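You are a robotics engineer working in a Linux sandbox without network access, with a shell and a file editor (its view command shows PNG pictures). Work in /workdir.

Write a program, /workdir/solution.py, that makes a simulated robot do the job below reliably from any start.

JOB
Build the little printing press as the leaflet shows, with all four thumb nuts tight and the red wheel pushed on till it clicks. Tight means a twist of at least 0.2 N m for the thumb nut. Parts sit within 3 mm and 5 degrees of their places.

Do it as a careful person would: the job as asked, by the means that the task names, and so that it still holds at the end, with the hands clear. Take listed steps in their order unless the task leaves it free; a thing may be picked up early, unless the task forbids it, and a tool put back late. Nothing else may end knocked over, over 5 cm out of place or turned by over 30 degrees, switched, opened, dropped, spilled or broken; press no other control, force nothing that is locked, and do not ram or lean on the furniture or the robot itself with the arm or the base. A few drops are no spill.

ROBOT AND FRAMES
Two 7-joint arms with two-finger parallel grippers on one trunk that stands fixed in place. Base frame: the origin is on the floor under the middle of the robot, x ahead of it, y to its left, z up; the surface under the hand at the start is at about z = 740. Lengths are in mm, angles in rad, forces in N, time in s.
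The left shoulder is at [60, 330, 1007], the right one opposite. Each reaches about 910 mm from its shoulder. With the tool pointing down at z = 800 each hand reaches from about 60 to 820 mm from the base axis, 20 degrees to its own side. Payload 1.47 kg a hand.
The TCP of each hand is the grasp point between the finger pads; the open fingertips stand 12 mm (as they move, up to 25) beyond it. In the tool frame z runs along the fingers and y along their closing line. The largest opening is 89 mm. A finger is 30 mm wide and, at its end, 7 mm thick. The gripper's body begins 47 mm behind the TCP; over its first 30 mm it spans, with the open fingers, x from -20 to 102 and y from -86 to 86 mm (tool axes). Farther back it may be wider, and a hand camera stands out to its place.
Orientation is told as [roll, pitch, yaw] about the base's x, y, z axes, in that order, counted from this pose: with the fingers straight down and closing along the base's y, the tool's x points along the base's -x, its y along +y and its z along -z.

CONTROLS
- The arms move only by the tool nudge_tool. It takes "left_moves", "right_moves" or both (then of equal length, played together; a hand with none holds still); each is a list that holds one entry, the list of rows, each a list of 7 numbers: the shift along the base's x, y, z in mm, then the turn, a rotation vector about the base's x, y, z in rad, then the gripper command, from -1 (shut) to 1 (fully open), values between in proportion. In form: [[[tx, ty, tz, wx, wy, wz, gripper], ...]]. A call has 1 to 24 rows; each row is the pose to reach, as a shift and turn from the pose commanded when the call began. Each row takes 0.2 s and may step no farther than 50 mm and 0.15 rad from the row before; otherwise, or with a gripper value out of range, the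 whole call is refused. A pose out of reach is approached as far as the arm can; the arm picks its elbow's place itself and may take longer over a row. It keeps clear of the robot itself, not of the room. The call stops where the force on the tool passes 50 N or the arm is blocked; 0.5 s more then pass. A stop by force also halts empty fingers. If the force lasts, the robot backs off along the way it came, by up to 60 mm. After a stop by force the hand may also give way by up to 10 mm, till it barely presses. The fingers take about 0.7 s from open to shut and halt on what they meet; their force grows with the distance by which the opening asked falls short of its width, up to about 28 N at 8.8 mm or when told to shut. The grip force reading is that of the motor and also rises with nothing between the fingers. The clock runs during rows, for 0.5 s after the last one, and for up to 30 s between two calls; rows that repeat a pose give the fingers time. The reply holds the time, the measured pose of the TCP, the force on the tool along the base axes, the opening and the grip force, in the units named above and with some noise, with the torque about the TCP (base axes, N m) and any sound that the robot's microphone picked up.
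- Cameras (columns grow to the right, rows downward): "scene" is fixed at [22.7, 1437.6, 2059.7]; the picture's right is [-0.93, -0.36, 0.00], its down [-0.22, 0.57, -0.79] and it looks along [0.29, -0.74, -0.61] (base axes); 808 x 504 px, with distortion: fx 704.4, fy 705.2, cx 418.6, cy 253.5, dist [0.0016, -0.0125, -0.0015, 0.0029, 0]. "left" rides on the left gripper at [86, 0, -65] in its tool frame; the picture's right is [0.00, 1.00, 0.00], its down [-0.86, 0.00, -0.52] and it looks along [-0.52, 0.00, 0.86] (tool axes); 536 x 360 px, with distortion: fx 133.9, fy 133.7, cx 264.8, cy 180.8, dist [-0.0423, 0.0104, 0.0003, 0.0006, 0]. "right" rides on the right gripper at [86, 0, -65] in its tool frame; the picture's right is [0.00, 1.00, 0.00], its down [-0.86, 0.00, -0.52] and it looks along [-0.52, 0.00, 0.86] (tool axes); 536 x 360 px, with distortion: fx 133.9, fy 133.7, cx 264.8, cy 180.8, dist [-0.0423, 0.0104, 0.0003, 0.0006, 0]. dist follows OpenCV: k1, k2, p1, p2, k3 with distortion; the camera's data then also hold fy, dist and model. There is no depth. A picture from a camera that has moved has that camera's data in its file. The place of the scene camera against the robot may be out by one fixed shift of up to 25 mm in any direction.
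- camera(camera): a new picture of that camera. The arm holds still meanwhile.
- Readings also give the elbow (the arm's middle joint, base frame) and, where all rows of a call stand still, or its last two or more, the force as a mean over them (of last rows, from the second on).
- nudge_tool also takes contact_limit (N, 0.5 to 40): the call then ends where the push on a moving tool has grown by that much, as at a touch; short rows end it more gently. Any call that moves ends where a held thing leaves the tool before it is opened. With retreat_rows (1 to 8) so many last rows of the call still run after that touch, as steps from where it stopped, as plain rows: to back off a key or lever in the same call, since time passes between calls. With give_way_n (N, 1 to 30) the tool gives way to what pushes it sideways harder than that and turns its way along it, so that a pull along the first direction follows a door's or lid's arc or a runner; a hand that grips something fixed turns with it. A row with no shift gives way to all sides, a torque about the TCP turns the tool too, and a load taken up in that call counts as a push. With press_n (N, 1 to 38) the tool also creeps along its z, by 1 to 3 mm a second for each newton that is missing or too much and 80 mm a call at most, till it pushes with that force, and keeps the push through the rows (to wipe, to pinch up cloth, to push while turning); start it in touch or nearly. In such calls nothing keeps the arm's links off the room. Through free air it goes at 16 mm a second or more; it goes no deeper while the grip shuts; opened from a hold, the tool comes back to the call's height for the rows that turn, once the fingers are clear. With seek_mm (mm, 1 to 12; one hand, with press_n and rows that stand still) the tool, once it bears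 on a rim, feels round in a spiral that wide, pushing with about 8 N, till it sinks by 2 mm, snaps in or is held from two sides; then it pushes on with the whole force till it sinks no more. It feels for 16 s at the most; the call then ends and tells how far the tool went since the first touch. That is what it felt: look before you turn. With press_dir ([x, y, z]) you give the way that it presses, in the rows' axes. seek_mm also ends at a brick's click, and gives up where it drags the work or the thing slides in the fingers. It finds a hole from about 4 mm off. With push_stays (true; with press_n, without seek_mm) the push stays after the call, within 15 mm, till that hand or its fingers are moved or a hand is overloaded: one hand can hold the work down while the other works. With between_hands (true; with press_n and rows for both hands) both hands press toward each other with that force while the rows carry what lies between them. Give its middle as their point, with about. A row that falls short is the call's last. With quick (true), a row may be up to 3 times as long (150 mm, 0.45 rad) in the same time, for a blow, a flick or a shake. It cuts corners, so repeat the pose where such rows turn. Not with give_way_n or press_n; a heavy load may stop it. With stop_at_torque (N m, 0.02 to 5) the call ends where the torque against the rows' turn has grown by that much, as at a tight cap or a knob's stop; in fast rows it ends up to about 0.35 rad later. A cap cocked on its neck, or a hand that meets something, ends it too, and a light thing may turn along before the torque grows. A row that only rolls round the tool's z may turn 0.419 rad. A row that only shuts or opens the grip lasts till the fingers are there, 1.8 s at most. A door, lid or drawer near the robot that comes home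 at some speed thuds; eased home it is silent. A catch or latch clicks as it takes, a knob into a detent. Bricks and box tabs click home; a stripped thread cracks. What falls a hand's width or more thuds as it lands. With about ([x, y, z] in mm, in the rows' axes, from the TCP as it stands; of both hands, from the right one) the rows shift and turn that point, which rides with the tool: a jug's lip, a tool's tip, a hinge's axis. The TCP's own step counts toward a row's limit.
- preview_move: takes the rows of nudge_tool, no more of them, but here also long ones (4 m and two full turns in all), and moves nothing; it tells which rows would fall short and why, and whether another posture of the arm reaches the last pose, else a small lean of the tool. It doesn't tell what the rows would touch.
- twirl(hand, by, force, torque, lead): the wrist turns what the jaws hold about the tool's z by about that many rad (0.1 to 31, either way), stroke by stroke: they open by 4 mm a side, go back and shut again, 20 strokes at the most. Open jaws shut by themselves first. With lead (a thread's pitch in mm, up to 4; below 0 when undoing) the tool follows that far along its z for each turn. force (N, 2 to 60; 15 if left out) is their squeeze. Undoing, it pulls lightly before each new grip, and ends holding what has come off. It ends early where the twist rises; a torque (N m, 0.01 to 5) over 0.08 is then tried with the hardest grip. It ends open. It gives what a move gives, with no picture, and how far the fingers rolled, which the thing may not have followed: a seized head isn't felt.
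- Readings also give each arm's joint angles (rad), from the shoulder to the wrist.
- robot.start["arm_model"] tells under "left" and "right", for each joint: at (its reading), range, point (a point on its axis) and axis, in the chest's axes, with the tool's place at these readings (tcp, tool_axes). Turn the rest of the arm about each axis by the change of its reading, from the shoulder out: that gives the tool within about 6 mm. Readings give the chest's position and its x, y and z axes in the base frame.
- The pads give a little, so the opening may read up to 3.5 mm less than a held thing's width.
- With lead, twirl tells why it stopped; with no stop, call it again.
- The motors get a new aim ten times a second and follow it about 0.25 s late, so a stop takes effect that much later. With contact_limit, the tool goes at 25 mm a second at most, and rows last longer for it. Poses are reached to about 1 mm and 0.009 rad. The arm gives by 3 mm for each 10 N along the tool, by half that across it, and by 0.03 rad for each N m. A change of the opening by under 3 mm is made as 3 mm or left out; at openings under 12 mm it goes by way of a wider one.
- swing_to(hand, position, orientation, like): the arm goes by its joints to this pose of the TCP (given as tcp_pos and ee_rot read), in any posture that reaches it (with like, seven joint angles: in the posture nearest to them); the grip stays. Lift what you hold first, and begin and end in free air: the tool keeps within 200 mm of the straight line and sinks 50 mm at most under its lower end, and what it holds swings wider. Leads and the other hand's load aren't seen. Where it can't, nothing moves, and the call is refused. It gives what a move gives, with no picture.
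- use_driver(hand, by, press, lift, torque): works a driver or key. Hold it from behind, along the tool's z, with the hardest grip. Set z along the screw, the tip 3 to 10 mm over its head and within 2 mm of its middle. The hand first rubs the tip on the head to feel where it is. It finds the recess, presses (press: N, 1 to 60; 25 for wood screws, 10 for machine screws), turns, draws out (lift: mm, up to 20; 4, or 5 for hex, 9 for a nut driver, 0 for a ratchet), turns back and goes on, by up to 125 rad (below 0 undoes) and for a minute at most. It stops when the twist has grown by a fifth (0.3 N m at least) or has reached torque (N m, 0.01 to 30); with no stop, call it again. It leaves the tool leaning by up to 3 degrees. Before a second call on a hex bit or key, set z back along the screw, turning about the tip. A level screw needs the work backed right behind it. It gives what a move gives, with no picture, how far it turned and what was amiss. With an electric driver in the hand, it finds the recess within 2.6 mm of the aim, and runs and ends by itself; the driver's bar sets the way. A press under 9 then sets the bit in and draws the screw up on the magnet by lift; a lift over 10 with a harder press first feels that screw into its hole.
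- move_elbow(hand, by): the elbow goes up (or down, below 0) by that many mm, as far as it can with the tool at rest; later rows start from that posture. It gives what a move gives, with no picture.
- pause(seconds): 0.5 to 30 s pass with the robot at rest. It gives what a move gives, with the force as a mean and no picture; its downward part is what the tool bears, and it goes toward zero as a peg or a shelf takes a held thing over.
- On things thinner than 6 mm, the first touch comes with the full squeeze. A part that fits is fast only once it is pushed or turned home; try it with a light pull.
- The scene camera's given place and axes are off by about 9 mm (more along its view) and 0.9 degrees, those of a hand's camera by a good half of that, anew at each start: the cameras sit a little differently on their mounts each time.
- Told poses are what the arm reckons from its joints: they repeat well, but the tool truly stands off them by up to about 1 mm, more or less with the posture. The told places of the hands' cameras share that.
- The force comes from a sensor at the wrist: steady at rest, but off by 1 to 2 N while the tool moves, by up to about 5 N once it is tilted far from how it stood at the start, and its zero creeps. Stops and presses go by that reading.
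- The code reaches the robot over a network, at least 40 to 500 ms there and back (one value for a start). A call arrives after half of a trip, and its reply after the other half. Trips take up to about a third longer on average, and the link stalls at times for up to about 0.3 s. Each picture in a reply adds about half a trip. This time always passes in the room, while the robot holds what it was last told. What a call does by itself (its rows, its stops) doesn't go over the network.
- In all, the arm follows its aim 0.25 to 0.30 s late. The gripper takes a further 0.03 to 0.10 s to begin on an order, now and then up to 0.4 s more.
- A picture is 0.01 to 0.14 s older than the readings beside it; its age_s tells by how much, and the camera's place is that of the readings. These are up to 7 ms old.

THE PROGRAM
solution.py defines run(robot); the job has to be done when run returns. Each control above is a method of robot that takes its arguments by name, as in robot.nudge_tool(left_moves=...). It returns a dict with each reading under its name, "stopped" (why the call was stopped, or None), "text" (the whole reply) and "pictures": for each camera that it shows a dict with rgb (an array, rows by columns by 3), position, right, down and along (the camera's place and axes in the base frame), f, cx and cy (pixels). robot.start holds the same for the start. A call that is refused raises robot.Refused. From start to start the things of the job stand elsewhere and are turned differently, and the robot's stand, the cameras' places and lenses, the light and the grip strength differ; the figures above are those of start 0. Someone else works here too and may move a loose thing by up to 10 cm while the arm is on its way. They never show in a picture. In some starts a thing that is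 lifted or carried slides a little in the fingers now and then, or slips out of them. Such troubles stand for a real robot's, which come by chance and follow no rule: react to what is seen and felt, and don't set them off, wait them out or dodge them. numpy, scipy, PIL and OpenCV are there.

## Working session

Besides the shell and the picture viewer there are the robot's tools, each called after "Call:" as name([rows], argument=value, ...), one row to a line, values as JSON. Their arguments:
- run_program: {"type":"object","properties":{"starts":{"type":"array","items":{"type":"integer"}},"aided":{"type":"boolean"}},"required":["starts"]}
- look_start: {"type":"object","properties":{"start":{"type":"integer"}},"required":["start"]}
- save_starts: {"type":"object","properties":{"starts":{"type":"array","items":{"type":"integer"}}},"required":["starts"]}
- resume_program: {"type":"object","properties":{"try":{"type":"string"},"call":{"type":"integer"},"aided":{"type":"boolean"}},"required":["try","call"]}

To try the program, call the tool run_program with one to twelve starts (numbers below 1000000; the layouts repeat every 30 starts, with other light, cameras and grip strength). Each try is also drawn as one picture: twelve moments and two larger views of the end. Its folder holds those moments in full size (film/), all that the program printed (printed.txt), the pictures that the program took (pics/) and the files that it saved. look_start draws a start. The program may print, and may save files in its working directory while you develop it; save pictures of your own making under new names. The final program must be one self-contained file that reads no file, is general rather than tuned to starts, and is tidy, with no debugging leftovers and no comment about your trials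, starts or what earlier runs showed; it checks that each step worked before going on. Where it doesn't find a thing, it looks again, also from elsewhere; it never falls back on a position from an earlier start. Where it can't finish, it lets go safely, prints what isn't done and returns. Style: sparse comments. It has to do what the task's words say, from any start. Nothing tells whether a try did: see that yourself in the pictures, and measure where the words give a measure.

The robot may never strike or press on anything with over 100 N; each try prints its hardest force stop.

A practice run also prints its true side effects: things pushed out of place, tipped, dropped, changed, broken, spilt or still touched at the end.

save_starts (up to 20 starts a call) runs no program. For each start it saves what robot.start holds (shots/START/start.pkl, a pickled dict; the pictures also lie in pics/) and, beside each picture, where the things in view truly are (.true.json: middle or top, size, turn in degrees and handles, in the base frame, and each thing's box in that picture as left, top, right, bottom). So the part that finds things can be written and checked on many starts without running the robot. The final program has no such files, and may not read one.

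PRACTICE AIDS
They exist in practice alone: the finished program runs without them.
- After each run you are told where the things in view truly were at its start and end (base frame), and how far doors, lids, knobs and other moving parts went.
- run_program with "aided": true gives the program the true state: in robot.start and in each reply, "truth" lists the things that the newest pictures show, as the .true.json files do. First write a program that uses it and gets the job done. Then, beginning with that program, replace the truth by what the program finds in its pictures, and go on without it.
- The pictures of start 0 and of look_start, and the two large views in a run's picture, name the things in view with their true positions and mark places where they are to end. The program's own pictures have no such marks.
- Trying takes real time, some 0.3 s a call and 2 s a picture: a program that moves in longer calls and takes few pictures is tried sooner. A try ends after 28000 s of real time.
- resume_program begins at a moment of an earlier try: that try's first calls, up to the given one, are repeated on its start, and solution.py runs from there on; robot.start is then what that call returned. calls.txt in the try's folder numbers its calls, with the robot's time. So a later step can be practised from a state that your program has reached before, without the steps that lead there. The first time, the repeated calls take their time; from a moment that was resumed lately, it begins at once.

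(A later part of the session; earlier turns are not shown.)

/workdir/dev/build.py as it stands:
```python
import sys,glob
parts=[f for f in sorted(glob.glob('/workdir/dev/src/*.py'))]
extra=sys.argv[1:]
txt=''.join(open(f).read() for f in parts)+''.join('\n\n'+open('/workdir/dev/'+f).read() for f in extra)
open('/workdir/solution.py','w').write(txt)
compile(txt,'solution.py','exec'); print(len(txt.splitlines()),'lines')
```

```bash
cd /workdir/dev; python build.py; cat src/i_job.py
```

```text
2091 lines


# ---------------------------------------------------------------- handling parts

class Builder(Rig):
    def __init__(self, robot):
        super().__init__(robot)
        self.open, self.dead_ends = [(kind, seat) for kind in KINDS for seat in range(len(kind.seats))], []

    def seat_pose(self, kind, seat, F=None):
        return (self.F if F is None else F) @ flat(*kind.seats[seat])

    def sources(self, things):
        return [Stop(arm, t, t.T, self.obstacles(t)) for t in things for arm in self.arms]

    def plan_mount(self, sources, seat):
        kind = sources[0].kind
        goal = shifted(self.seat_pose(kind, seat), kind.way * kind.short)
        obstacles = self.obstacles(*self.loose(kind))
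        targets = {arm: Stop(arm, sources[0].thing, goal, obstacles, kind.rise, kind.way, kind.drop, False) for arm in self.arms}
        return best_plan([(source, targets[source.arm]) for source in sources]), targets

    def free_spots(self, thing, near):
        """Level places on the table with room all round for this part and the fingers, the nearest first."""
        x, y = self.F[:2, 3]
        grid = table_grid(30.0, TABLE + 6, (310, x), (y - 480, y + 480)).reshape(-1, 3)
        room = np.min([S.distances(apply(inv(T), grid)) for S, T in self.obstacles(thing)], 0)
        room = np.minimum(room, grid[:, 0] - 270) - thing.solid.radius
        cost = np.linalg.norm(grid[:, :2] - near, axis=1) + 6 * np.maximum(70 - room, 0)
        return [grid[k] * (1, 1, 0) for k in np.argsort(cost) if room[k] > 15]

    def stands(self, thing, lies):
        """Free places for a part to lie in one of these ways."""
        kind = thing.kind
        for lie, spot in itertools.product(lies, self.free_spots(thing, vec(430, 0))[:12:6]):
            for quarter in range(4 if lie[2, 2] < 0.9 or kind.rest else 1 + kind.flips):
                yield flat(*spot, quarter * np.pi / 2) @ kind.lying(lie)

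    def plan_shift(self, sources, targets):
        """A plan to lay a part down for a better grasp: upright, else nearer to it, else handier, else toppling."""
        thing, kind = sources[0].thing, sources[0].kind
        obstacles, R = self.obstacles(thing), kind.toppled(thing.T)[:3, :3]
        tipped = R[2, 2] < 0.9

        def move(stops, poses, test=lambda T: True):
            for T in poses:
                plan = best_plan([(s, Stop(s.arm, thing, T, obstacles, 24, drop=10 * tipped)) for s in stops], 150)
                if plan and plan.arm.aversion(plan.goal[None] @ plan.hold)[0] < 0.5 and test(T):
                    return plan

        def at(T):
            return [Stop(arm, thing, T, obstacles) for arm in self.arms]

        def mountable(T):
            return not targets or best_plan([(s, targets[s.arm]) for s in at(T)])

        def untried(T):
            return all(np.any(np.greater(apart(kind.like(T, end), end), (12, 0.3))) for end in self.dead_ends)

        slots = [T for owner, T in self.slots
                 if owner is kind and kind.rest is RACK and clearance([(kind.solid, T)], self.solids(), 4) > 3]
        plan = move(sources, filter(untried, (*slots, *self.stands(thing, kind.lies[:1]))), mountable)
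        if plan or not tipped:
            return plan
        better = sorted((lie for lie in kind.lies if lie[2, 2] > R[2, 2] + 0.5), key=lambda lie: -lie[2, 2])
        tilts = [R @ rot(axis * 0.8) for axis in (EY, -EY, EX, -EX)]
        return move(sources, self.stands(thing, better[1:])) \
            or move(sources, self.stands(thing, [R]), lambda T: mountable(T) or move(at(T), self.stands(thing, better))) \
            or move(sources, self.stands(thing, [lie for lie in tilts if lie[2, 2] > R[2, 2] + 0.15]))

    def sight_loose(self, thing, view, reach, turn):
        """Finds a loose part anew, near where it should lie."""
        kind, S, others = thing.kind, thing.solid, self.solids(thing)
        rough = locate(S, turned(S, thing.T, np.radians(range(-turn, turn + 1, 12))), [view], [view.uncovered(others)], reach)
        guesses = [thing.T, rough]
        if apart(kind.toppled(rough), rough)[1] > 0.06:
            guesses.append(shifted(kind.lying(kind.toppled(rough)[:3, :3]), apply(rough, S.middle) * (1, 1, 0)))
        find = max((Find(kind, T, [view], others, 0.3) for T in guesses), key=lambda find: find.score)
        if find.pixels < 60:
            return
        if find.score < 0.5 or find.support < 0.12:
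            self.forget(thing, True)
            raise Trouble(f"the {kind.name} is not where it was")
        unmoved, support, _ = settle(S, thing.T, [view], [0.6, 0.6, 0.5, 0.003, 0.003, 0.02], (3, 2, 1.5, 1.5), others)
        thing.T = unmoved if support > 0.88 * find.support else kind.like(find.T, thing.T)

    def take(self, plan, lift=28):
        """Looks at the part from close by, pinches it and lifts it."""
        arm, thing = plan.arm, plan.thing
        kind, grasp = thing.kind, plan.turn @ plan.hold
        if thing.seat is None:
            planned = thing.T @ grasp
            self.sight_loose(thing, self.view_of(thing, arm, over(kind, planned, HOVER), plan.gap), 16, 24)
            shift, turn = apart(thing.T @ grasp, planned)
            if shift > 5 or turn > 0.12:
                raise Trouble(f"the {kind.name} lies otherwise")
        tool = thing.T @ grasp
        if self.busy is not arm or abs(arm.asked - plan.gap) > 2 or apart(arm.T, over(kind, tool, HOVER))[0] > 7:
            self.travel(arm, over(kind, tool, HOVER), plan.gap)
        if arm.creep(over(kind, tool, 30), tool, limit=6) < 3:
            arm.jaws(0)
        if arm.asked or abs(arm.gap - plan.width) > 2:
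            arm.jaws(plan.gap)
            arm.line(over(kind, tool, HOVER))
            arm.shunned.append(tool)
            if thing.seat is None:
                self.forget(thing, True)
            raise Trouble(f"the {kind.name} was missed")
        thing.hold = shifted(inv(plan.hold), (inv(arm.T) @ tool)[:3, 3] * (1, 0, 1))
        arm.load, thing.width, thing.origin = thing, arm.gap, thing.T @ plan.turn
        self.clicked &= kind is not WHEEL
        if lift and not arm.line(shifted(arm.T, lift * EZ), pace=0.1, hold=0, contact_limit=17):
            arm.line(tool, pace=0.1)
            self.let_go(arm)
            raise Trouble(f"the {kind.name} is caught")

    def sight_load(self, arm, view):
        """Finds how the part sits between the fingers, where it may have sagged or swung."""
        thing, camera = arm.load, inv(view.T) @ arm.T
        S, others, droop = thing.solid, self.solids(thing), 0.04 if thing.kind is BED else 0.004
        pivot = vec(0, 0, fingertip(thing.width) - 5)

        def fit(sag, sigma, reaches):
            def hold(x):
                sunk = shifted(thing.hold, -(sag + x[6]) * arm.T[2, :3])
                return nudged(sunk, x[:6], apply(inv(sunk), pivot))

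            x, support, _ = align(S, [view], lambda x, k: camera @ hold(x), sigma, reaches, others)
            return support, hold(x)

        support, hold = fit(0, [1.2, 0.5, 0.5, droop, 0.012, 0.004, 0.4], (3, 2, 1.5, 1.5))
        for slack, swing, gain in ((1, 0.015, 0.07), (5, 0.15, 0.15)):
            if slack == 1 or support < 0.35:
                sigma = [slack, 0.5, 0.5 * slack, 3 * droop, swing, 0.01, 3]
                other = max((fit(sag, sigma, (9, 6, 4, 3, 2, 1.5)[2 * (slack == 1):]) for sag in (2, 7)), key=lambda f: f[0])
                moved = np.linalg.norm(apply(other[1], S.corners) - apply(hold, S.corners), axis=1).max()
                if moved < 0.6 * S.radius and other[0] > support + (gain if moved > 2 else 0.3):
                    support, hold = other
        thing.hold, thing.T = hold, arm.T @ hold
        return support

    def sight_frame(self, view):
        """The frame as this picture shows it, which shares the picture's errors with the parts in it."""
        return settle(FRAME, self.F, [view], [1, 1, 0.7, 0.002, 0.002, 0.004], (3, 2, 1.5, 1.5), self.solids()[3:])[0]

    def feel_in(self, arm, tool, start, end):
        """Slides the load from `start` to `end` along its way; where it is held up, it is rubbed about till it drops in."""
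        kind, way = arm.load.kind, arm.load.kind.way
        arm.send([shifted(tool, way * start)] * 3)
        idle, side, deepest = arm.force, np.zeros(3), np.inf

        def bearing():
            """The height, the place to the side at which the load would be free, and the push from the side."""
            offset, push = (arm.T - tool)[:3, 3], arm.force - idle
            push -= way * (push @ way)
            return offset @ way, offset - way * (offset @ way) + 0.15 * push, np.linalg.norm(push)

        for attempt in range(10):
            arm.creep(shifted(tool, side + way * end), limit=8 if deepest < kind.drop else 4, sprung=attempt > 0)
            height, free, push = bearing()
            if kind is NUT and height < -0.8 and arm.creep(shifted(tool, side - 4 * way), limit=2) < 1:
                break
            if height < end + (3.2 if end < 0 else 1) or attempt > 3 and height < kind.drop - 8:
                return shifted(tool, side)
            if height < deepest - 2.5:
                base, deepest, widths = free, height, [2, 3, 2.5, 4]
            if push > 2.5 and np.linalg.norm(free - side) > 0.3:
                arm.send([shifted(tool, free + way * (height + 2))] * 2, sprung=True)
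                side = free
            elif widths:
                rub = [shifted(tool, base + d + way * (height - 1.5)) for d in widths.pop(0) * kind.rub]
                arm.send(rub, sprung=True, contact_limit=9)
                side = bearing()[1]
            else:
                break
        arm.line(shifted(tool, side + way * start), pace=0.25)
        raise Trouble(f"the {kind.name} does not go in")

    def set_in(self, plan, seat):
        """Brings the held part to its seat, slides it in and lets go."""
        arm, thing, kind, way = plan.arm, plan.thing, plan.thing.kind, plan.way
        for attempt in range(3):
            self.travel(arm, shifted(plan.goal, way * plan.rise) @ inv(thing.hold))
            view = self.look(arm)
            self.sight_load(arm, view)
            goal = self.sight_frame(view) @ inv(self.F) @ plan.goal
            tool = goal @ inv(thing.hold)
            if apart(tool, plan.goal @ plan.hold)[0] > 12 or arm.follow(arm.q, [shifted(tool, way * plan.rise)]) is None \
                    or clearance([(gripper(round(thing.width + 7))[0], shifted(tool, way * plan.drop))], self.obstacles(thing), 1) < 0:
                raise Trouble(f"the {kind.name} has slid in the fingers")
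            arm.line(shifted(tool, way * plan.rise))
            try:
                if kind is BED:
                    tilted = nudged(tool, np.r_[0, 0, 0, 0.04 * goal[:3, 0] * -1], thing.hold[:3, 3])
                    arm.line(shifted(tilted, way * plan.rise))
                    tool = shifted(tool, (self.feel_in(arm, tilted, plan.rise, 5) - tilted)[:3, 3])
                    if arm.creep(shifted(tool, -1.5 * way), limit=6) > 3:
                        arm.line(shifted(tilted, way * 5), shifted(tilted, way * plan.rise), pace=0.25)
                        raise Trouble("the bed does not go down")
                    # A slight wag lets the far end drop between the walls.
                    arm.send([nudged(arm.T, np.r_[0, 0, 0, a * EZ], np.zeros(3)) for a in np.repeat([0.013, -0.013, 0], 3)])
                else:
                    tool = self.feel_in(arm, tool, plan.rise, plan.drop or -1.5)
                break
            except Trouble:
                arm.check_load()
                if attempt == 2:
                    arm.shunned.append(tool)
                    raise
        self.let_go(arm, way)
        thing.T, thing.seat = goal if kind is NUT else plan.goal, seat

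    def let_go(self, arm, way=EZ):
        width = arm.load.width
        arm.jaws(width + 9)
        clear = arm.T @ flat(0, 0, -18)
        arm.line(clear, tool_pose(arm.raised(stance(shifted(clear, 25 * way)), 0)), pace=0.2, hold=2, contact_limit=15)

    def set_down(self, arm, T, drop=0):
        """Lays the held part down, or lets it go just above the table; unless it stands firmly, it has to be found anew."""
        thing = arm.load
        self.travel(arm, shifted(T, 24 * EZ) @ inv(thing.hold))
        self.sight_load(arm, self.look(arm))
        tool = T @ inv(thing.hold)
        if apart(tool, arm.T)[1] > 0.25:
            tool = shifted(arm.T, -24 * EZ)
        arm.line(shifted(tool, 20 * EZ))
        arm.creep(shifted(tool, (drop or -4) * EZ))
        T = arm.T @ thing.hold
        thing.T, thing.seat = rested(thing.kind, thing.kind.toppled(T)), None
        self.let_go(arm)
        if drop or T[2, 2] < 0.97:
            self.forget(thing)

    def put_back(self, arm):
        """Lays the held part where it was taken from, else on a free spot, else on whatever is under it."""
        thing = arm.load
        hand, obstacles = gripper(round(thing.width + 8))[0], self.obstacles(thing)
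        lying = thing.kind.lying(thing.kind.toppled(arm.T @ thing.hold)[:3, :3])
        spots = self.free_spots(thing, arm.T[:2, 3])[:24:6]
        for T in [thing.origin] + [shifted(lying, spot + h * EZ) for h in (0, 8, 16) for spot in spots]:
            tool = T @ inv(thing.hold)
            above = shifted(tool, 24 * EZ)
            if clearance([(hand, tool)], obstacles, 1) > 0 and (T is thing.origin or arm.reaches([above, tool], obstacles)) \
                    and all(apart(above, failed)[0] > 5 for failed in arm.shunned):
                return self.set_down(arm, T)
        arm.creep(shifted(arm.T, (TABLE - arm.T[2, 3]) * EZ))
        thing.T = arm.T @ thing.hold
        self.forget(thing)
        self.let_go(arm)

    def plan_push(self, thing, point, gap):
        """An arm and a tool pose with the fingertips' foremost edge at this point of a seated part."""
        way, hand, options = thing.kind.way, gripper(round(gap))[0], []
        swings = (0,) if gap else (0, 0.35, -0.35)
        for arm, lean, swing, sign in itertools.product(self.arms, np.radians(range(-65, 66, 5)), swings, (0, np.pi)):
            R = rot(EZ * swing) @ rot(EY * lean) @ DOWN @ rot(EZ * sign)
            tool = pose(point - R @ vec(-15 * np.sign(way @ R[:, 0]), 0, fingertip(gap)), R)
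            if lean and R[:, 2] @ way < -0.7 and arm.stretch(tool) < REACH - 4:
                inward = R[:2, 0] @ unit(arm.shoulder[:2] - point[:2])
                cost = abs(lean) + abs(swing) + 0.3 * (arm is not self.busy) + 3 * max(inward - 0.7, 0)
                options.append((cost + arm.aversion(tool[None])[0], arm, tool))
        for _, arm, tool in sorted(options, key=lambda option: option[0]):
            if clearance([(hand, tool)], self.obstacles(thing), 3) > 1 \
                    and clearance([(hand, shifted(tool, (4 + thing.kind.short) * way))], self.obstacles(), 3) > 1.5 \
                    and arm.reaches([shifted(tool, 25 * way), shifted(tool, -5 * way)], self.obstacles()):
< truncated lines 268-373 >
...ng.T, 0.6 * (arm.T - tool)[:3, 3] * (1, 1, 0))
            clear = shifted(arm.T, -0.3 * (arm.T - tool)[:3, 3] * (1, 1, 0))
            arm.line(clear, shifted(clear, 40 * EZ), pace=0.3, hold=2)
            view = self.view_of(thing, arm, arm.T)
            stick.T = arm.T @ stick.hold
            self.sight_loose(thing, view, 30, 84)
            stick.T = stick.origin
            if graspable(self.arms, thing, self.obstacles(thing)):
                break
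            plan, stroke = self.plan_rake(thing, [source])
            if plan is None:
                break
        self.put_back(arm)
        return True

    def plan_drag(self, thing):
        """A plan to slide a part along the table, and its stroke: the one that ends in the most room, if the hand can."""
        obstacles, options = self.obstacles(thing), []
        outward = unit((thing.middle - self.F[:3, 3]) * (1, 1, 0))

        def room(stroke):
            return clearance([(thing.solid, shifted(thing.T, stroke))], obstacles, 60, 0)

        def remote(stroke):
            return max(720, min(np.linalg.norm((thing.middle + stroke - arm.shoulder)[:2]) for arm in self.arms))

        here = room(0 * EX) if thing.floor < TABLE + 30 else np.inf
        for way, length in itertools.product(map(level, range(0, 360, 15)), (40, 80)):
            rooms = [room(way * d) for d in range(20, length + 1, 20)]
            gain = rooms[-1] - here + length * (0.2 * way @ outward - 0.1 * way[0] - 0.03)
            if here < 45 and min(rooms) > min(here, 2) - 1 and gain > 1 and thing.middle[0] + length * way[0] > 310 \
                    and remote(way * length) < remote(0 * EX) + 5:
                options.append((gain, way * length))
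        roomy = [stroke for _, stroke in sorted(options, key=lambda option: -option[0])]
        for stroke in itertools.chain(roomy, itertools.islice(self.ways_out(thing), 8)):
            part, goal = lump(thing, unit(stroke)), shifted(thing.T, stroke)
            plan = best_plan([(Stop(arm, part, part.T, obstacles), Stop(arm, part, goal, obstacles, 20)) for arm in self.arms], 60)
            if plan:
                return plan, stroke
        return None, None

    def drag(self, thing):
        """Slides a part that can't be gripped properly into the open."""
        plan, stroke = self.plan_drag(thing)
        if plan is None:
            return False
        arm, kind, tool, gap = plan.arm, plan.thing.kind, thing.T @ plan.hold, plan.gap * (plan.width > 0)
        self.travel(arm, over(kind, tool, HOVER), gap)
        if arm.creep(over(kind, tool, 30), tool, limit=6) < 4:
            arm.jaws(0)
            arm.creep(shifted(tool, stroke + EZ), limit=10)
            thing.T = shifted(thing.T, (arm.T - tool)[:3, 3] * (1, 1, 0))
            arm.jaws(gap)
        arm.shunned.append(tool)
        arm.line(tool_pose(arm.raised(stance(over(kind, arm.T, 30)), 0)), pace=0.2, contact_limit=15)
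        self.forget(thing)
        self.follow_up()
        return True

    def make_room(self, thing):
        """Moves a loose part away that keeps the fingers from this one."""
        gaps = {t: t.solid.distances(apply(inv(t.T), thing.middle[None]))[0] for t in self.things if t.seat is None}
        near = [t for t in sorted(gaps, key=gaps.get) if t is not thing and gaps[t] < 80 + thing.solid.radius]
        for k, other in enumerate(near):
            if graspable(self.arms, thing, self.obstacles(thing, *near[:k + 1])) and self.shift([other]):
                return True
        return False

    def behind(self, thing):
        x, y, _ = apply(inv(self.F), thing.middle)
        return 72 < x < 200 and abs(y) < 125

    def free(self, parts):
        """Does something to get one of these parts within reach; False if nothing can be done."""
        return any(map(self.make_room, parts)) or any(map(self.rake, filter(self.behind, parts))) \
            or any(map(self.drag, parts)) or any(map(self.rake, itertools.filterfalse(self.behind, parts)))

    def shut_in(self, thing):
        """Whether the press, as it grows, will keep the hand from a small part."""
        built = [(kind.solid, self.seat_pose(kind, seat)) for kind, seat in self.open if KINDS.index(kind) <= KINDS.index(thing.kind)]
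        return self.behind(thing) or not graspable(self.arms, thing, self.obstacles(*self.things) + built)

    def clear_site(self):
        """Fetches small parts from behind and beside the frame, while there is still room for the hand."""
        looks = 2
        for _ in range(16):
            parts = [t for t in self.things if not t.kind.rest and self.shut_in(t)]
            parts.sort(key=lambda t: -abs(t.middle[1] - self.F[1, 3]))
            if self.shift(parts) or self.free(parts):
                continue
            if not (parts and looks):
                return
            looks -= 1
            for thing in parts:
                self.forget(thing)
            self.follow_up()

    def mount(self, kind, seat):
        """Brings a part of this kind to this seat."""
        for _ in range(5):
            if not self.loose(kind):
                self.search([kind])
            parts = self.loose(kind)
            if not parts:
                raise Stuck(f"no {kind.name} was found")
            upright = [t for t in parts if kind is not NUT or t.T[2, 2] > 0.9]
            plan, targets = self.plan_mount(self.sources(upright or parts), seat)
            if plan and (upright or not self.shift(parts, targets)):
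                self.take(plan)
                self.set_in(plan, seat)
                self.dead_ends.clear()
                return plan.thing
            if not plan:
                self.dead_ends += [t.T for t in parts]
                if not (self.shift(parts, targets) or self.free(parts)):
                    break
        for thing in self.loose(kind):
            self.forget(thing, True)
        raise Trouble(f"no {kind.name} can be taken")

    def overlook(self, point):
        """A picture of a point of the press from above."""
        x, y, _ = point
        for arm in sorted(self.arms, key=lambda a: abs(y - a.shoulder[1]) - 200 * (a is self.busy)):
            for view in self.tour(arm, [(x - 50, y, 935, 0, 0, 0.6 * arm.side), (x, y, 935, 0, -0.2, 1.57 * arm.side)]):
                return view
        raise Trouble("the press can't be looked at")

    def gauge(self, thing, view, shifts, sigma):
        """How far a part is off its seat, how well its outline is met there, and how well its colour."""
        seen = self.sight_frame(view) @ inv(self.F)
        others = [(S, seen @ T) for S, T in self.solids(thing)]
        fits = [settle(thing.solid, shifted(seen @ thing.T, d), [view], sigma, (4, 3, 2, 1.5), others) for d in shifts]
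        T, support, _ = max(fits, key=lambda fit: fit[1] + 0.08 * (fit is fits[0]))
        return (T - seen @ thing.T)[:3, 3], support, likeness(thing.solid, T, [view], others)[0]

    def confirm(self, thing):
        """Checks that a part is in its seat, or on the way in if it still has to be pushed."""
        kind, view = thing.kind, self.look(self.busy)
        slack = 0 if kind.knob is None else kind.drop
        for last in (False, True):
            if last or likeness(thing.solid, thing.T, [view], self.solids(thing))[1] > 150:
                shifts = [kind.way * h for h in range(0, slack + 13, 6)]
                off, support, colour = self.gauge(thing, view, shifts, [1, 1, 1, 0.02, 0.02, 0.02] + 2 * np.r_[abs(kind.way), 0, 0, 0])
                present = support + 0.1 * colour > 0.2
                if present and off @ kind.way < slack + 5:
                    return
            view = None if last else self.overlook(thing.middle)
        thing.T, thing.seat = shifted(thing.T, off), None
        if not present:
            self.forget(thing)
        raise Trouble(f"the {kind.name} is not in its seat")

    # ------------------------------------------------------------ nuts and bed

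    def plan_stroke(self, nut):
        """The arm and the tool poses for the longest turn of this nut, as upright as may be."""
        obstacles, options = self.obstacles(nut), []
        home = self.seat_pose(NUT, nut.seat)[:3, 3]
        for lean in (0, 0.14, -0.14, 0.28, -0.28, 0.42, -0.42):
            R = rot(EY * lean) @ DOWN
            hold = pose(EZ * (3.5 + 12 * abs(lean)) - R[:, 2] * fingertip(24.8), R)
            tools = np.array([flat(*home, -a) @ hold for a in np.arange(45) * STEP])
            free = np.array([clearance([(gripper(32)[0], T)], obstacles, 3) > 1 for T in tools])
            for arm in self.arms:
                inward = np.sum(tools[:, :2, 0] * unit(arm.shoulder[:2] - tools[:, :2, 3]), 1)
                good = np.tile(free & (arm.stretch(tools) < REACH - 4) & (inward < 0.8), 2)
                for k in np.nonzero(good[:45])[0]:
                    run = np.arange(k, k + np.argmin(np.r_[good[k:k + 19], False])) % 45
                    cost = 8 * abs(lean) - len(run) + inward[run].max() + 2 * (arm is not self.busy) + 8 * arm.aversion(tools[k:k + 1])[0]
                    options.append((cost, arm, tools[run]))
            if lean <= 0 and options and min(option[0] for option in options) < 8 * abs(lean) - 17.5:
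                break
        for _, arm, tools in sorted(options, key=lambda option: option[0])[:30]:
            if len(tools) > 5 and arm.reaches([shifted(tools[0], 28 * EZ), *tools], obstacles):
                heights = np.arange(len(tools))[::-1] * PITCH / 45
                return arm, [shifted(T, (nut.T[:3, 3] - home) * (1, 1, 0) + h * EZ) for T, h in zip(tools, heights)]
        raise Stuck("a thumb nut is out of reach")

    def tighten(self, nut):
        """Runs the nut down its stud, stroke by stroke, and on till it takes a firm twist."""
        arm, stroke = self.plan_stroke(nut)
        axis, turned_by, twists = nut.T[:3, 3], 0.0, []

        def twisted():
            return arm.get("ft_torque")[2] + np.cross(arm.T[:3, 3] - axis, arm.force)[2] / 1000

        def leave():
            arm.jaws(33)
            arm.line(shifted(arm.T, 30 * EZ), hold=2)

        self.travel(arm, shifted(stroke[0], 28 * EZ), 33)
        if arm.creep(stroke[0], limit=6) > 2.5:
            arm.shunned.append(stroke[0])
            leave()
            raise Trouble("the fingers don't get down to the thumb nut")
        idle = twisted()
        arm.jaws(0)
        while turned_by < 11 * 2 * np.pi and abs(arm.gap - 24.3) < 2.5:
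            if not arm.send(stroke[1:], sprung=True, stop_at_torque=0.12):
                for _ in range(min(12, int(apart(arm.aim, stroke[-1])[1] / 0.05))):
                    arm.send([nudged(arm.aim, vec(0, 0, 0, 0, 0, -0.05), apply(inv(arm.aim), axis))] * 3, sprung=True)
                    twists.append(twisted() - idle)
                    if twists[-1] > 0.3 or sum(t > 0.23 for t in twists) > 9:
                        leave()
                        nut.T = shifted(nut.T, -EZ * NUT.short)
                        return
            angle = apart(arm.aim, stroke[0])[1]
            back = stroke[min(int(angle / STEP), len(stroke) - 1)::-1] + stroke[:1] * 2
            arm.send([arm.aim] + back, [33] * len(back) + [0], sprung=True)
            turned_by += angle
        # A nut that has not taken the thread comes off with a light pull.
        if arm.gap > 20 and arm.creep(shifted(arm.T, 22 * EZ), limit=6) < 4:
            nut.hold, nut.width, nut.seat, arm.load = inv(stroke[0]) @ nut.T, arm.gap, None, nut
        else:
            leave()
        raise Trouble("the thumb nut does not get tight")

    def slide(self, thing, by, limit):
        """Pinches a seated part and slides it along, at most till it bears on something."""
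        plan = best_plan([(source, source) for source in self.sources([thing])])
        if plan is None:
            raise Trouble(f"the {thing.kind.name} can't be got at")
        arm = plan.arm
        self.take(plan, 0)
        start = arm.T
        for _ in range(4):
            left = by + 0.3 * EZ - (arm.T - start)[:3, 3]
            if left @ unit(by) < 0.4:
                break
            if not arm.line(shifted(arm.T, left), pace=0.025, hold=2, contact_limit=limit):
                arm.send([shifted(arm.T, -0.5 * unit(by))] * 3)
                break
        thing.T = shifted(thing.T, (arm.T - start)[:3, 3] * (1, 1, 0))
        self.let_go(arm)

    def centre_bed(self):
        """Rolls the bed to the middle of the press, if it has run off."""
        bed = self.seated(BED, 0)
        for _ in range(4):
            shifts = [EY * d for d in (0, 7, -7, 14, -14, 21, -21, 28, -28)]
            off, _, _ = self.gauge(bed, self.overlook(bed.middle + 30 * EX), shifts, [0.5, 6, 0.5, 0.003, 0.003, 0.003])
            bed.T = shifted(bed.T, EY * off[1])
            back = EY * (self.F - bed.T)[1, 3]
            if abs(back[1]) < 1.5:
                return
            self.slide(bed, back, 20)
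        raise Trouble("the bed does not stay in the middle")

    # ------------------------------------------------------------ the whole job

    def persist(self, step, *arguments):
        """Tries a step till it works."""
        for _ in range(20):
            try:
                self.recover()
                return step(*arguments)
            except Trouble as trouble:
                reason = str(trouble)
        raise Stuck(reason)

    def seated(self, kind, seat):
        return next((t for t in self.things if t.kind is kind and t.seat == seat), None)

    def fit(self, kind, seat):
        if kind is WHITE and not self.seated(kind, seat):
            # The top roller has to stand aside for the bearing to pass.
            self.slide(self.seated(TOP, 0), -7 * np.sign(kind.seats[seat][0]) * self.F[:3, 0], 10)
        thing = self.seated(kind, seat) or self.mount(kind, seat)
        self.confirm(thing)
        if kind is BED:
            self.centre_bed()
        elif kind is NUT:
            self.tighten(thing)
        elif kind.knob is not None:
            self.push_home(thing)

    def finish(self):
        """Centres the bed, which the wheel may have moved, and makes sure that the wheel has stayed on."""
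        self.centre_bed()
        if not self.clicked:
            self.fit(WHEEL, 0)
            self.centre_bed()

    def build(self):
        self.persist(self.survey)
        self.persist(self.search, KINDS)
        self.persist(self.clear_site)
        while self.open:
            self.persist(self.fit, *self.open[0])
            self.open.pop(0)
        self.persist(self.finish)


def run(robot):
    builder = Builder(robot)
    try:
        builder.build()
    except Exception as reason:
        print(f"Not finished: {reason}.")
        print("Not done:", ", ".join(f"{kind.name} {seat + 1}" for kind, seat in builder.open) or "the last check of bed and wheel")
    try:
        builder.persist(builder.park)
    except Stuck:
        print("The hands could not be cleared away.")
```

```bash
cd /workdir/dev; cat x7.py; cat xlog.py; cat s.sh; tail -40 ../runs/045_start1126/log.txt | cut -c1-220
```

```text
def drop_in(self,kind,rng,z=(185,200),xs=35,ys=70):
    plan=best_plan([(s,s) for s in self.sources(self.loose(kind))])
    if not plan: return []
    arm=plan.arm; t=plan.thing
    self.take(plan)
    p=apply(self.F,vec(rng.uniform(-xs,xs),rng.uniform(-ys,ys),rng.uniform(*z)))
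    self.travel(arm,tool_pose(arm.raised(vec(*p,0,0,arm.side*rng.uniform(0.5,1.6)),0)))
    arm.load=None; arm.send([arm.T]*3,min(OPEN,plan.width+12)); t.T=arm.T@t.hold
    log('DROP',show(t)); self.forget(t); self.follow_up()
    log('TRUE',[(u['centre'],u['tilt']) for u in self.reading['truth'] if NAMES.get(u['name'])==kind.name])
def build(self):
    self.persist(self.survey); self.persist(self.search, KINDS); self.persist(self.clear_site)
    rng=np.random.default_rng(int(abs(self.F[1,3])*1000)%9973+1)
    todo=[(GUIDE,rng.integers(2)),(WHITE,rng.integers(2)),(BRIDGE,rng.integers(2)),(NUT,rng.integers(2))]
    while self.open:
        kind,seat=self.open[0]
        if (kind,seat) in todo:
            try: self.recover(); drop_in(self,kind,rng,z=(193,200),xs=60,ys=90)
            except Trouble as e: log('!!',e)
        try: self.persist(self.fit,*self.open[0])
        except Stuck as e:
            log('FAILED',kind.name,e)
            if kind is GUIDE: raise
            for t in self.loose(kind):
                if t.floor>TABLE+30: t.seat=9
            if not self.loose(kind) or kind is not NUT: raise
        self.open.pop(0)
        if kind is NUT and seat==1: break
    log('end')
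Builder.build=build
import pickle, time, traceback
np.set_printoptions(suppress=True,linewidth=200,precision=2)
NAMES={'bronze bearing':'bronze bearing','drive roller':'drive roller','orange guide roller':'guide roller','brown press bed':'bed','dark top roller':'top roller','white bearing':'white bearing','black bridge':'bridge','thumb nut':'thumb nut','red hand wheel':'wheel'}
LOGF=open('log.txt','a'); X=dict(calls=0,rig=None,depth=0,tag='')
def log(*a):
    r=X['rig']; print(f"{X['calls']:4d} {r.reading['time_s'] if r else 0:6.0f} "+'  '*X['depth']+' '.join(str(x) for x in a),file=LOGF,flush=True)
def dd(A,B): return np.r_[A[:3,3]-B[:3,3],np.degrees(rotvec(A[:3,:3]@B[:3,:3].T))].round(1)
def true_err(thing,T=None):
    c=[t for t in X['rig'].reading.get('truth',[]) if NAMES.get(t['name'])==thing.kind.name]
    if not c: return ''
    T=thing.T if T is None else T
    P=apply(T,thing.solid.corners); m=(P.min(0)+P.max(0))/2 if thing.kind is not DRIVE else apply(T,thing.solid.middle)
    t=min(c,key=lambda t:np.linalg.norm(t['centre']-m)); return f"truth-est {(t['centre']-m).round(1)}"
def show(a):
    if isinstance(a,Thing): return f"{a.kind.name}@{a.middle.round()}"
    if isinstance(a,Kind): return a.name
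    if isinstance(a,Arm): return a.hand
    if isinstance(a,np.ndarray) and a.shape==(2,): return str(a.round())
    if isinstance(a,Plan):
        lean=lambda T:np.degrees(stance(T)[3:]).round()
        return f"<{a.arm.hand} {show(a.thing)} w{a.width} gap{a.gap:.0f} d{a.drop:.0f} {lean(a.thing.T@a.turn@a.hold)}->{lean(a.goal@a.hold)}>"
    if isinstance(a,(int,float,str)): return str(round(a,2) if isinstance(a,float) else a)
    return ''
def wrapm(cls,name,after=None,quiet=False):
    f=getattr(cls,name)
    def g(self,*a,**k):
        if name=='search' and not any(map(self.missing,a[0])): return True
        if not quiet: log(name,*filter(None,map(show,a))); X['depth']+=1
        old=X['tag']; X['tag']=name if not quiet else old
        try:
            r=f(self,*a,**k)
            if after: after(self,r,*a)
            return r
        except (Trouble,Stuck) as e:
            if not getattr(e,'told',0): log('!!',type(e).__name__,e); e.told=1
            raise
        finally:
            X['tag']=old
            if not quiet: X['depth']-=1
    setattr(cls,name,g)
_call=Rig.call
def call(self,name,**k):
    X['rig']=self; X['calls']+=1
    r=_call(self,name,**k)
    st=r.get('stopped')
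    if st and not('contact_limit' in k or 'stop_at_torque' in k) or 'out of reach' in r['text'] or r.get('heard'):
        log('..',name,'stop=',st,'heard=',r.get('heard'),'REACH' if 'out of reach' in r['text'] else '',[(a.hand,a.T[:3,3].round(),a.force.round()) for a in self.arms if a is self.busy])
    if name=='swing_to': log('swing',k['hand'])
    if X['tag']=='tighten' and name=='nudge_tool' and self.busy:
        a=self.busy; n=min((t for t in self.things if t.kind is NUT),key=lambda t:np.linalg.norm(t.middle-a.T[:3,3]))
        X.setdefault('tw',[]).append(('S' if st else 's' if 'stop_at_torque' in k else '')+'%.2f'%(a.get('ft_torque')[2]+np.cross(a.T[:3,3]-n.T[:3,3],a.force)[2]/1000))
    return r
Rig.call=call
_look=Rig.look
def look(self,arm):
    v=_look(self,arm); d=dict(self.reading); d.update(mount=arm.mount,leaflet=self.leaflet,F=self.F,things=[(t.kind.name,t.T,t.seat) for t in self.things],load=(arm.load.kind.name,arm.load.hold,arm.load.width) if arm.load else None)
    d['index']=self.loose(arm.load.kind).index(arm.load) if arm.load and arm.load.seat is None else 0
    d['pictures']={arm.hand:d['pictures'][arm.hand]}
    pickle.dump(d,open(f"shot_{X['calls']:04d}_{arm.hand}_{X['tag']}.pkl",'wb')); return v
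Rig.look=look
def save_state(self):
    pickle.dump(dict(reading={k:v for k,v in self.reading.items() if k!='pictures'},F=self.F,leaflet=self.leaflet,mounts=[a.mount for a in self.arms],asked=[a.asked for a in self.arms],busy=self.busy and self.busy.hand,things=[(t.kind.name,t.T,t.seat) for t in self.things],rests=[([k.name for k in KINDS if k.rest is S][0],T) for S,T in self.rests],slots=[(k.name,T) for k,T in self.slots],open=[(k.name,s) for k,s in self.open],model=self.robot.start['arm_model'] if 'arm_model' in self.robot.start else None),open(f"state_{X['calls']:04d}.pkl",'wb'))
_persist=Builder.persist
def persist(self,step,*a):
    if self.F is not None and not any(arm.load for arm in self.arms): save_state(self)
    return _persist(self,step,*a)
Builder.persist=persist
wrapm(Rig,'survey',lambda s,r:log('F',s.F[:3,3],round(np.degrees(heading(s.F)),2),s.leaflet[:2,3],len(s.things),'things',[k.name for k in KINDS if len(s.loose(k))<len(k.seats)]))
wrapm(Rig,'search',lambda s,r,*a:log('searched',r)); wrapm(Rig,'forget')
def lie(t): return round(float(np.degrees(np.arccos(np.clip(t.T[2,2],-1,1)))))
wrapm(Rig,'search_near',lambda s,r,p:log('near',p.round(),[f"{show(t)} lie{lie(t)} {true_err(t)}" for t in s.things if t.seat is None and np.linalg.norm(t.middle[:2]-p)<120],'missing',[k.name for k in KINDS if s.missing(k)]))
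wrapm(Builder,'slide',lambda s,r,t,*a:log('slid',dd(t.T,s.F)[:3],true_err(t))); wrapm(Builder,'rake'); wrapm(Builder,'drag'); wrapm(Builder,'plan_drag',lambda s,r,t:log('drag plan',r[0] and show(r[0]),r[1]),True); wrapm(Builder,'put_back'); wrapm(Builder,'confirm',None,True); wrapm(Builder,'make_room')
wrapm(Builder,'mount'); wrapm(Builder,'shift'); wrapm(Builder,'set_down'); wrapm(Builder,'set_in'); wrapm(Builder,'centre_bed',lambda s,r:log('bed',dd(s.seated(BED,0).T,s.seat_pose(BED,0)),true_err(s.seated(BED,0))))
wrapm(Builder,'take',lambda s,r,p,*a:log('held gap',p.arm.gap,true_err(p.thing)))
wrapm(Builder,'push_home',lambda s,r,t:log('pushed'))
wrapm(Builder,'tighten',lambda s,r,t:log('tight',*X.pop('tw')))
wrapm(Builder,'plan_stroke',lambda s,r,t:log('stroke',r[0].hand,len(r[1]),np.degrees(stance(r[1][0])[3:]).round()),True)
wrapm(Builder,'plan_push',lambda s,r,t,*p:log('push',r[0].hand,np.degrees(stance(r[1])[3:]).round()),True)
wrapm(Builder,'gauge',lambda s,r,t,*a:log('gauge',r[0].round(1),round(r[1],2),np.round(r[2],1),true_err(t)),True)
wrapm(Builder,'recover',None,True)
_sl=Builder.sight_load
def sight_load(self,arm,view):
    h=arm.load.hold; r=_sl(self,arm,view); log('load',round(r,2),dd(arm.load.hold,h),true_err(arm.load)); return r
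Builder.sight_load=sight_load
wrapm(Builder,'sight_frame',lambda s,r,v:log('frame',dd(r,s.F)[:3]),True)
_sg=Builder.sight_loose
def sight_loose(self,thing,view,*a):
    T=thing.T; _sg(self,thing,view,*a); log('examine',round(max(X['find'][-2:]),2),dd(thing.T,T),true_err(thing))
Builder.sight_loose=sight_loose
_fi=Find.__init__
def fi(self,*a,**k):
    _fi(self,*a,**k); X['find']=X.get('find',[])[-3:]+[self.mark]
Find.__init__=fi
_creep=Arm.creep
def creep(self,*goals,**k):
    goal=goals[-1]; f=self.force; r=_creep(self,*goals,**k); log('creep',dd(self.T,goal)[:3],(self.force-f).round(1),'STOP' if self.rig.reading['stopped'] else ''); return r
Arm.creep=creep
_run=run
def run(robot):
    t0=time.process_time()
    try: _run(robot)
    except Exception: log(traceback.format_exc()); raise
    log('end; cpu',round(time.process_time()-t0),'MB',__import__('resource').getrusage(0).ru_maxrss//1000)
python summ.py $1 | grep -v truth-est | grep -E "^==|!!|stops|force on|drag|tighten calls|Error" | sed 's/Trouble the //; s/mount //' | cut -c1-110 | awk '/^==/{n=0} n++<12'
 652   1304 frame [ 0.3 -0.1 -0.1]
 652   1304 gauge [ 0.4  0.1 12.2] 0.53 1.2 truth-est [-0.   0.6 12.9]
 652   1304 push_home white bearing@[590. 100. 853.]
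 652   1304   push left [   0.    5. -180.]
 655   1313   creep [ 0.1 -0.4 10.1] [-0.1  0.1  0.6] STOP
 671   1335   !! Trouble the white bearing does not go home
 672   1335 frame [-0.   0.1  0.2]
 672   1335 gauge [-0.5  0.3 13. ] 0.66 1.0 truth-est [-0.   0.6 12.9]
 672   1335 push_home white bearing@[590. 100. 853.]
 672   1335   push left [-12.  33.  20.]
 675   1345   creep [ 0.5 -0.7  9.5] [0.2 0.1 0.8] STOP
 689   1365   !! Trouble the white bearing does not go home
 694   1370 frame [ 0.3 -0.1 -0.3]
 694   1370 gauge [ 0.5  0.1 12.1] 0.6 1.4 truth-est [-0.  -0.4 12.9]
 694   1370 push_home white bearing@[590. 100. 853.]
 694   1370   push left [ 10. -28.  20.]
 697   1377   creep [ 0.5 -0.5  9.6] [0.  0.  0.6] STOP
 712   1398   !! Trouble the white bearing does not go home
 713   1398 frame [ 0.4  0.1 -0.4]
 713   1398 gauge [ 0.3 -0.1 12.9] 0.42 0.8 truth-est [-0.  -0.4 12.9]
 713   1398 push_home white bearing@[590. 100. 853.]
 713   1398   push right [  0. -45.   0.]
 715   1405   swing right
 717   1410   creep [-0.4  0.4 10.3] [ 0.2 -0.3  1. ] STOP
 735   1435   !! Trouble the white bearing does not go home
 736   1435 frame [-0.2 -0.3 -0.8]
 736   1435 gauge [ 0.4 -0.4 13.1] 0.41 0.9 truth-est [-0.  -0.4 12.9]
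 736   1435 push_home white bearing@[590. 100. 853.]
 736   1435   push right [  -2.    5. -160.]
 739   1445   creep [-0.3  0.9 11.7] [-0.4 -0.2  0.5] STOP
 757   1470   !! Trouble the white bearing does not go home
 758   1470 frame [ 0.6 -0.3 -0.1]
 758   1470 gauge [-0.1  0.3 12.4] 0.64 2.1 truth-est [-0.  -0.4 12.9]
 758   1470 push_home white bearing@[590. 100. 853.]
 758   1470   push right [  2.   5. 160.]
 760   1476   creep [ 0.6 -0.5 11.7] [-0.1 -1.7  0.3] STOP
 779   1502   !! Trouble the white bearing does not go home
 779   1502 FAILED white bearing the white bearing does not go home
 781   1508 swing right
 782   1509 end; cpu 71 MB 318
```

```bash
cd /workdir/dev; sed -n 262,378p src/i_job.py
```

```text
                options.append((cost + arm.aversion(tool[None])[0], arm, tool))
        for _, arm, tool in sorted(options, key=lambda option: option[0]):
            if clearance([(hand, tool)], self.obstacles(thing), 3) > 1 \
                    and clearance([(hand, shifted(tool, (4 + thing.kind.short) * way))], self.obstacles(), 3) > 1.5 \
                    and arm.reaches([shifted(tool, 25 * way), shifted(tool, -5 * way)], self.obstacles()):
                return arm, tool
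        raise Stuck(f"the {thing.kind.name} can't be pushed home")

    def push_home(self, thing):
        """Pushes a white bearing down with the shut fingers, or the wheel's rim with the open ones till it clicks."""
        kind, way = thing.kind, thing.kind.way
        home, gap = self.seat_pose(kind, thing.seat), OPEN if kind is WHEEL else 0
        arm, tool = self.plan_push(thing, apply(home, kind.knob), gap)
        self.travel(arm, shifted(tool, 25 * way), gap)
        idle = arm.force
        arm.creep(shifted(tool, -2 * way), limit=5)
        for _ in range(32):
            left, push = (arm.T - tool)[:3, 3] @ way, (arm.force - idle) @ way
            firm = push > 44 or self.clicked if kind is WHEEL else push > (8 if left < 1.5 else 20)
            if firm or left < -7 or not arm.send([shifted(arm.aim, -way)] * 3, sprung=True):
                break
        arm.line(shifted(tool, 3 * way), pace=0.02, hold=0, sprung=True)
        arm.line(shifted(tool, 25 * way), pace=0.3)
        if not (self.clicked if kind is WHEEL else abs(left) < 2.5):
            arm.shunned.append(tool)
            raise Trouble(f"the {kind.name} does not go home")
        thing.T = home

    def recover(self):
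        """Frees the hands after a step has gone wrong, and looks for what was lost."""
        for arm in self.arms:
            thing = arm.load
            if thing and arm.gap < 4:
                thing.T, arm.load = arm.T @ thing.hold, None
                self.forget(thing)
            elif thing:
                thing.width = arm.gap
                self.put_back(arm)
            elif arm.asked == 0 and arm.gap > 4:
                arm.jaws(arm.gap + 8)
        self.follow_up()

    def shift(self, things, targets=None):
        """Moves one of these parts to a better place; False if none can be taken."""
        for thing in things:
            sources = [s for s in self.sources([thing]) if best_plan([(s, s)])]
            plan = sources and self.plan_shift(sources, targets)
            if plan:
                self.take(plan)
                self.set_down(plan.arm, plan.goal, plan.drop)
                self.follow_up()
                return True
        return False

    def ways_out(self, thing):
        """Straight ways along which a part can slide to where it can be gripped, the shortest first."""
        obstacles, ways = self.obstacles(thing), range(0, 360, 15)
        for length in range(20, 260, 20):
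            ends = {a: shifted(thing.T, length * level(a)) for a in ways}
            ways = [a for a in ways if clearance([(thing.solid, shifted(ends[a], 3 * EZ))], obstacles, 2) > 1]
            for a in list(ways):
                if all(graspable(self.arms, Thing(thing.kind, shifted(ends[a], x * EX)), obstacles) for x in (0, 7, -7)):
                    ways.remove(a)
                    yield length * level(a)

    def rake_poses(self, thing, stroke):
        """Poses of a roller that stands on end behind this part, ready to push it along."""
        S, spot, way = GUIDE.solid, thing.middle * (1, 1, 0), unit(stroke)
        obstacles = self.obstacles(thing, *self.loose(GUIDE))
        tip = spot - way * (((spot - apply(thing.T, thing.solid.corners)) @ way).max() + 12) + EZ * (thing.floor + 6)
        for trail, aside in itertools.product((0.3, 0.6, -0.15), (0, 0.2, -0.2)):
            up = unit(EZ - trail * way + aside * EX)
            T = pose(tip + 70.5 * up, rot(unit(np.cross(EX, up)) * np.arccos(up[0])))
            if clearance([(S, T), (S, shifted(T, stroke)), (S, shifted(T, 30 * EZ))], obstacles, 3) > 2.5:
                yield T

    def plan_rake(self, thing, sources):
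        obstacles, sources = self.obstacles(*self.loose(GUIDE)), [source for source in sources if best_plan([(source, source)])]
        ways = self.ways_out(thing) if sources else ()
        for stroke in (length * unit(way) for way in ways for length in (40, 28) if length <= np.linalg.norm(way) + 9):
            swept = [(S, shifted(M, -share * stroke)) for S, M in obstacles for share in (0, 0.35, 0.7, 1)]
            for T in self.rake_poses(thing, stroke):
                targets = {arm: Stop(arm, sources[0].thing, T, swept, 40) for arm in {source.arm for source in sources}}
                for arm, target in targets.items():
                    target.cost[arm.stretch(shifted(target.tools, stroke)) > REACH] = np.inf
                plan = best_plan([(source, targets[source.arm]) for source in sources], 60)
                if plan:
                    return plan, stroke
        return None, None

    def rake(self, thing):
        """Pushes a part along, with a guide roller for a stick, till the fingers can get at it."""
        sources = self.sources([t for t in self.loose(GUIDE) if t is not thing])
        for source in sources:
            source.cost[GUIDE.penalties[source.grasps] < ROUGH] = np.inf
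        plan, stroke = self.plan_rake(thing, sources)
        if plan is None:
            return False
        arm, stick, source = plan.arm, plan.thing, plan.source
        source.cost[source.grasps != plan.grasp] = np.inf
        self.take(plan)
        for _ in range(10):
            self.travel(arm, shifted(plan.goal, 40 * EZ) @ inv(stick.hold))
            self.sight_load(arm, self.look(arm))
            tool = plan.goal @ inv(stick.hold)
            if apart(tool, plan.goal @ plan.hold)[1] > 0.15:
                raise Trouble("the roller has swung in the fingers")
            arm.line(shifted(tool, 38 * EZ))
            if arm.creep(tool) < 3:
                arm.creep(shifted(tool, stroke), limit=6)
                thing.T = shifted(thing.T, 0.6 * (arm.T - tool)[:3, 3] * (1, 1, 0))
            clear = shifted(arm.T, -0.3 * (arm.T - tool)[:3, 3] * (1, 1, 0))
            arm.line(clear, shifted(clear, 40 * EZ), pace=0.3, hold=2)
            view = self.view_of(thing, arm, arm.T)
            stick.T = arm.T @ stick.hold
            self.sight_loose(thing, view, 30, 84)
            stick.T = stick.origin
```

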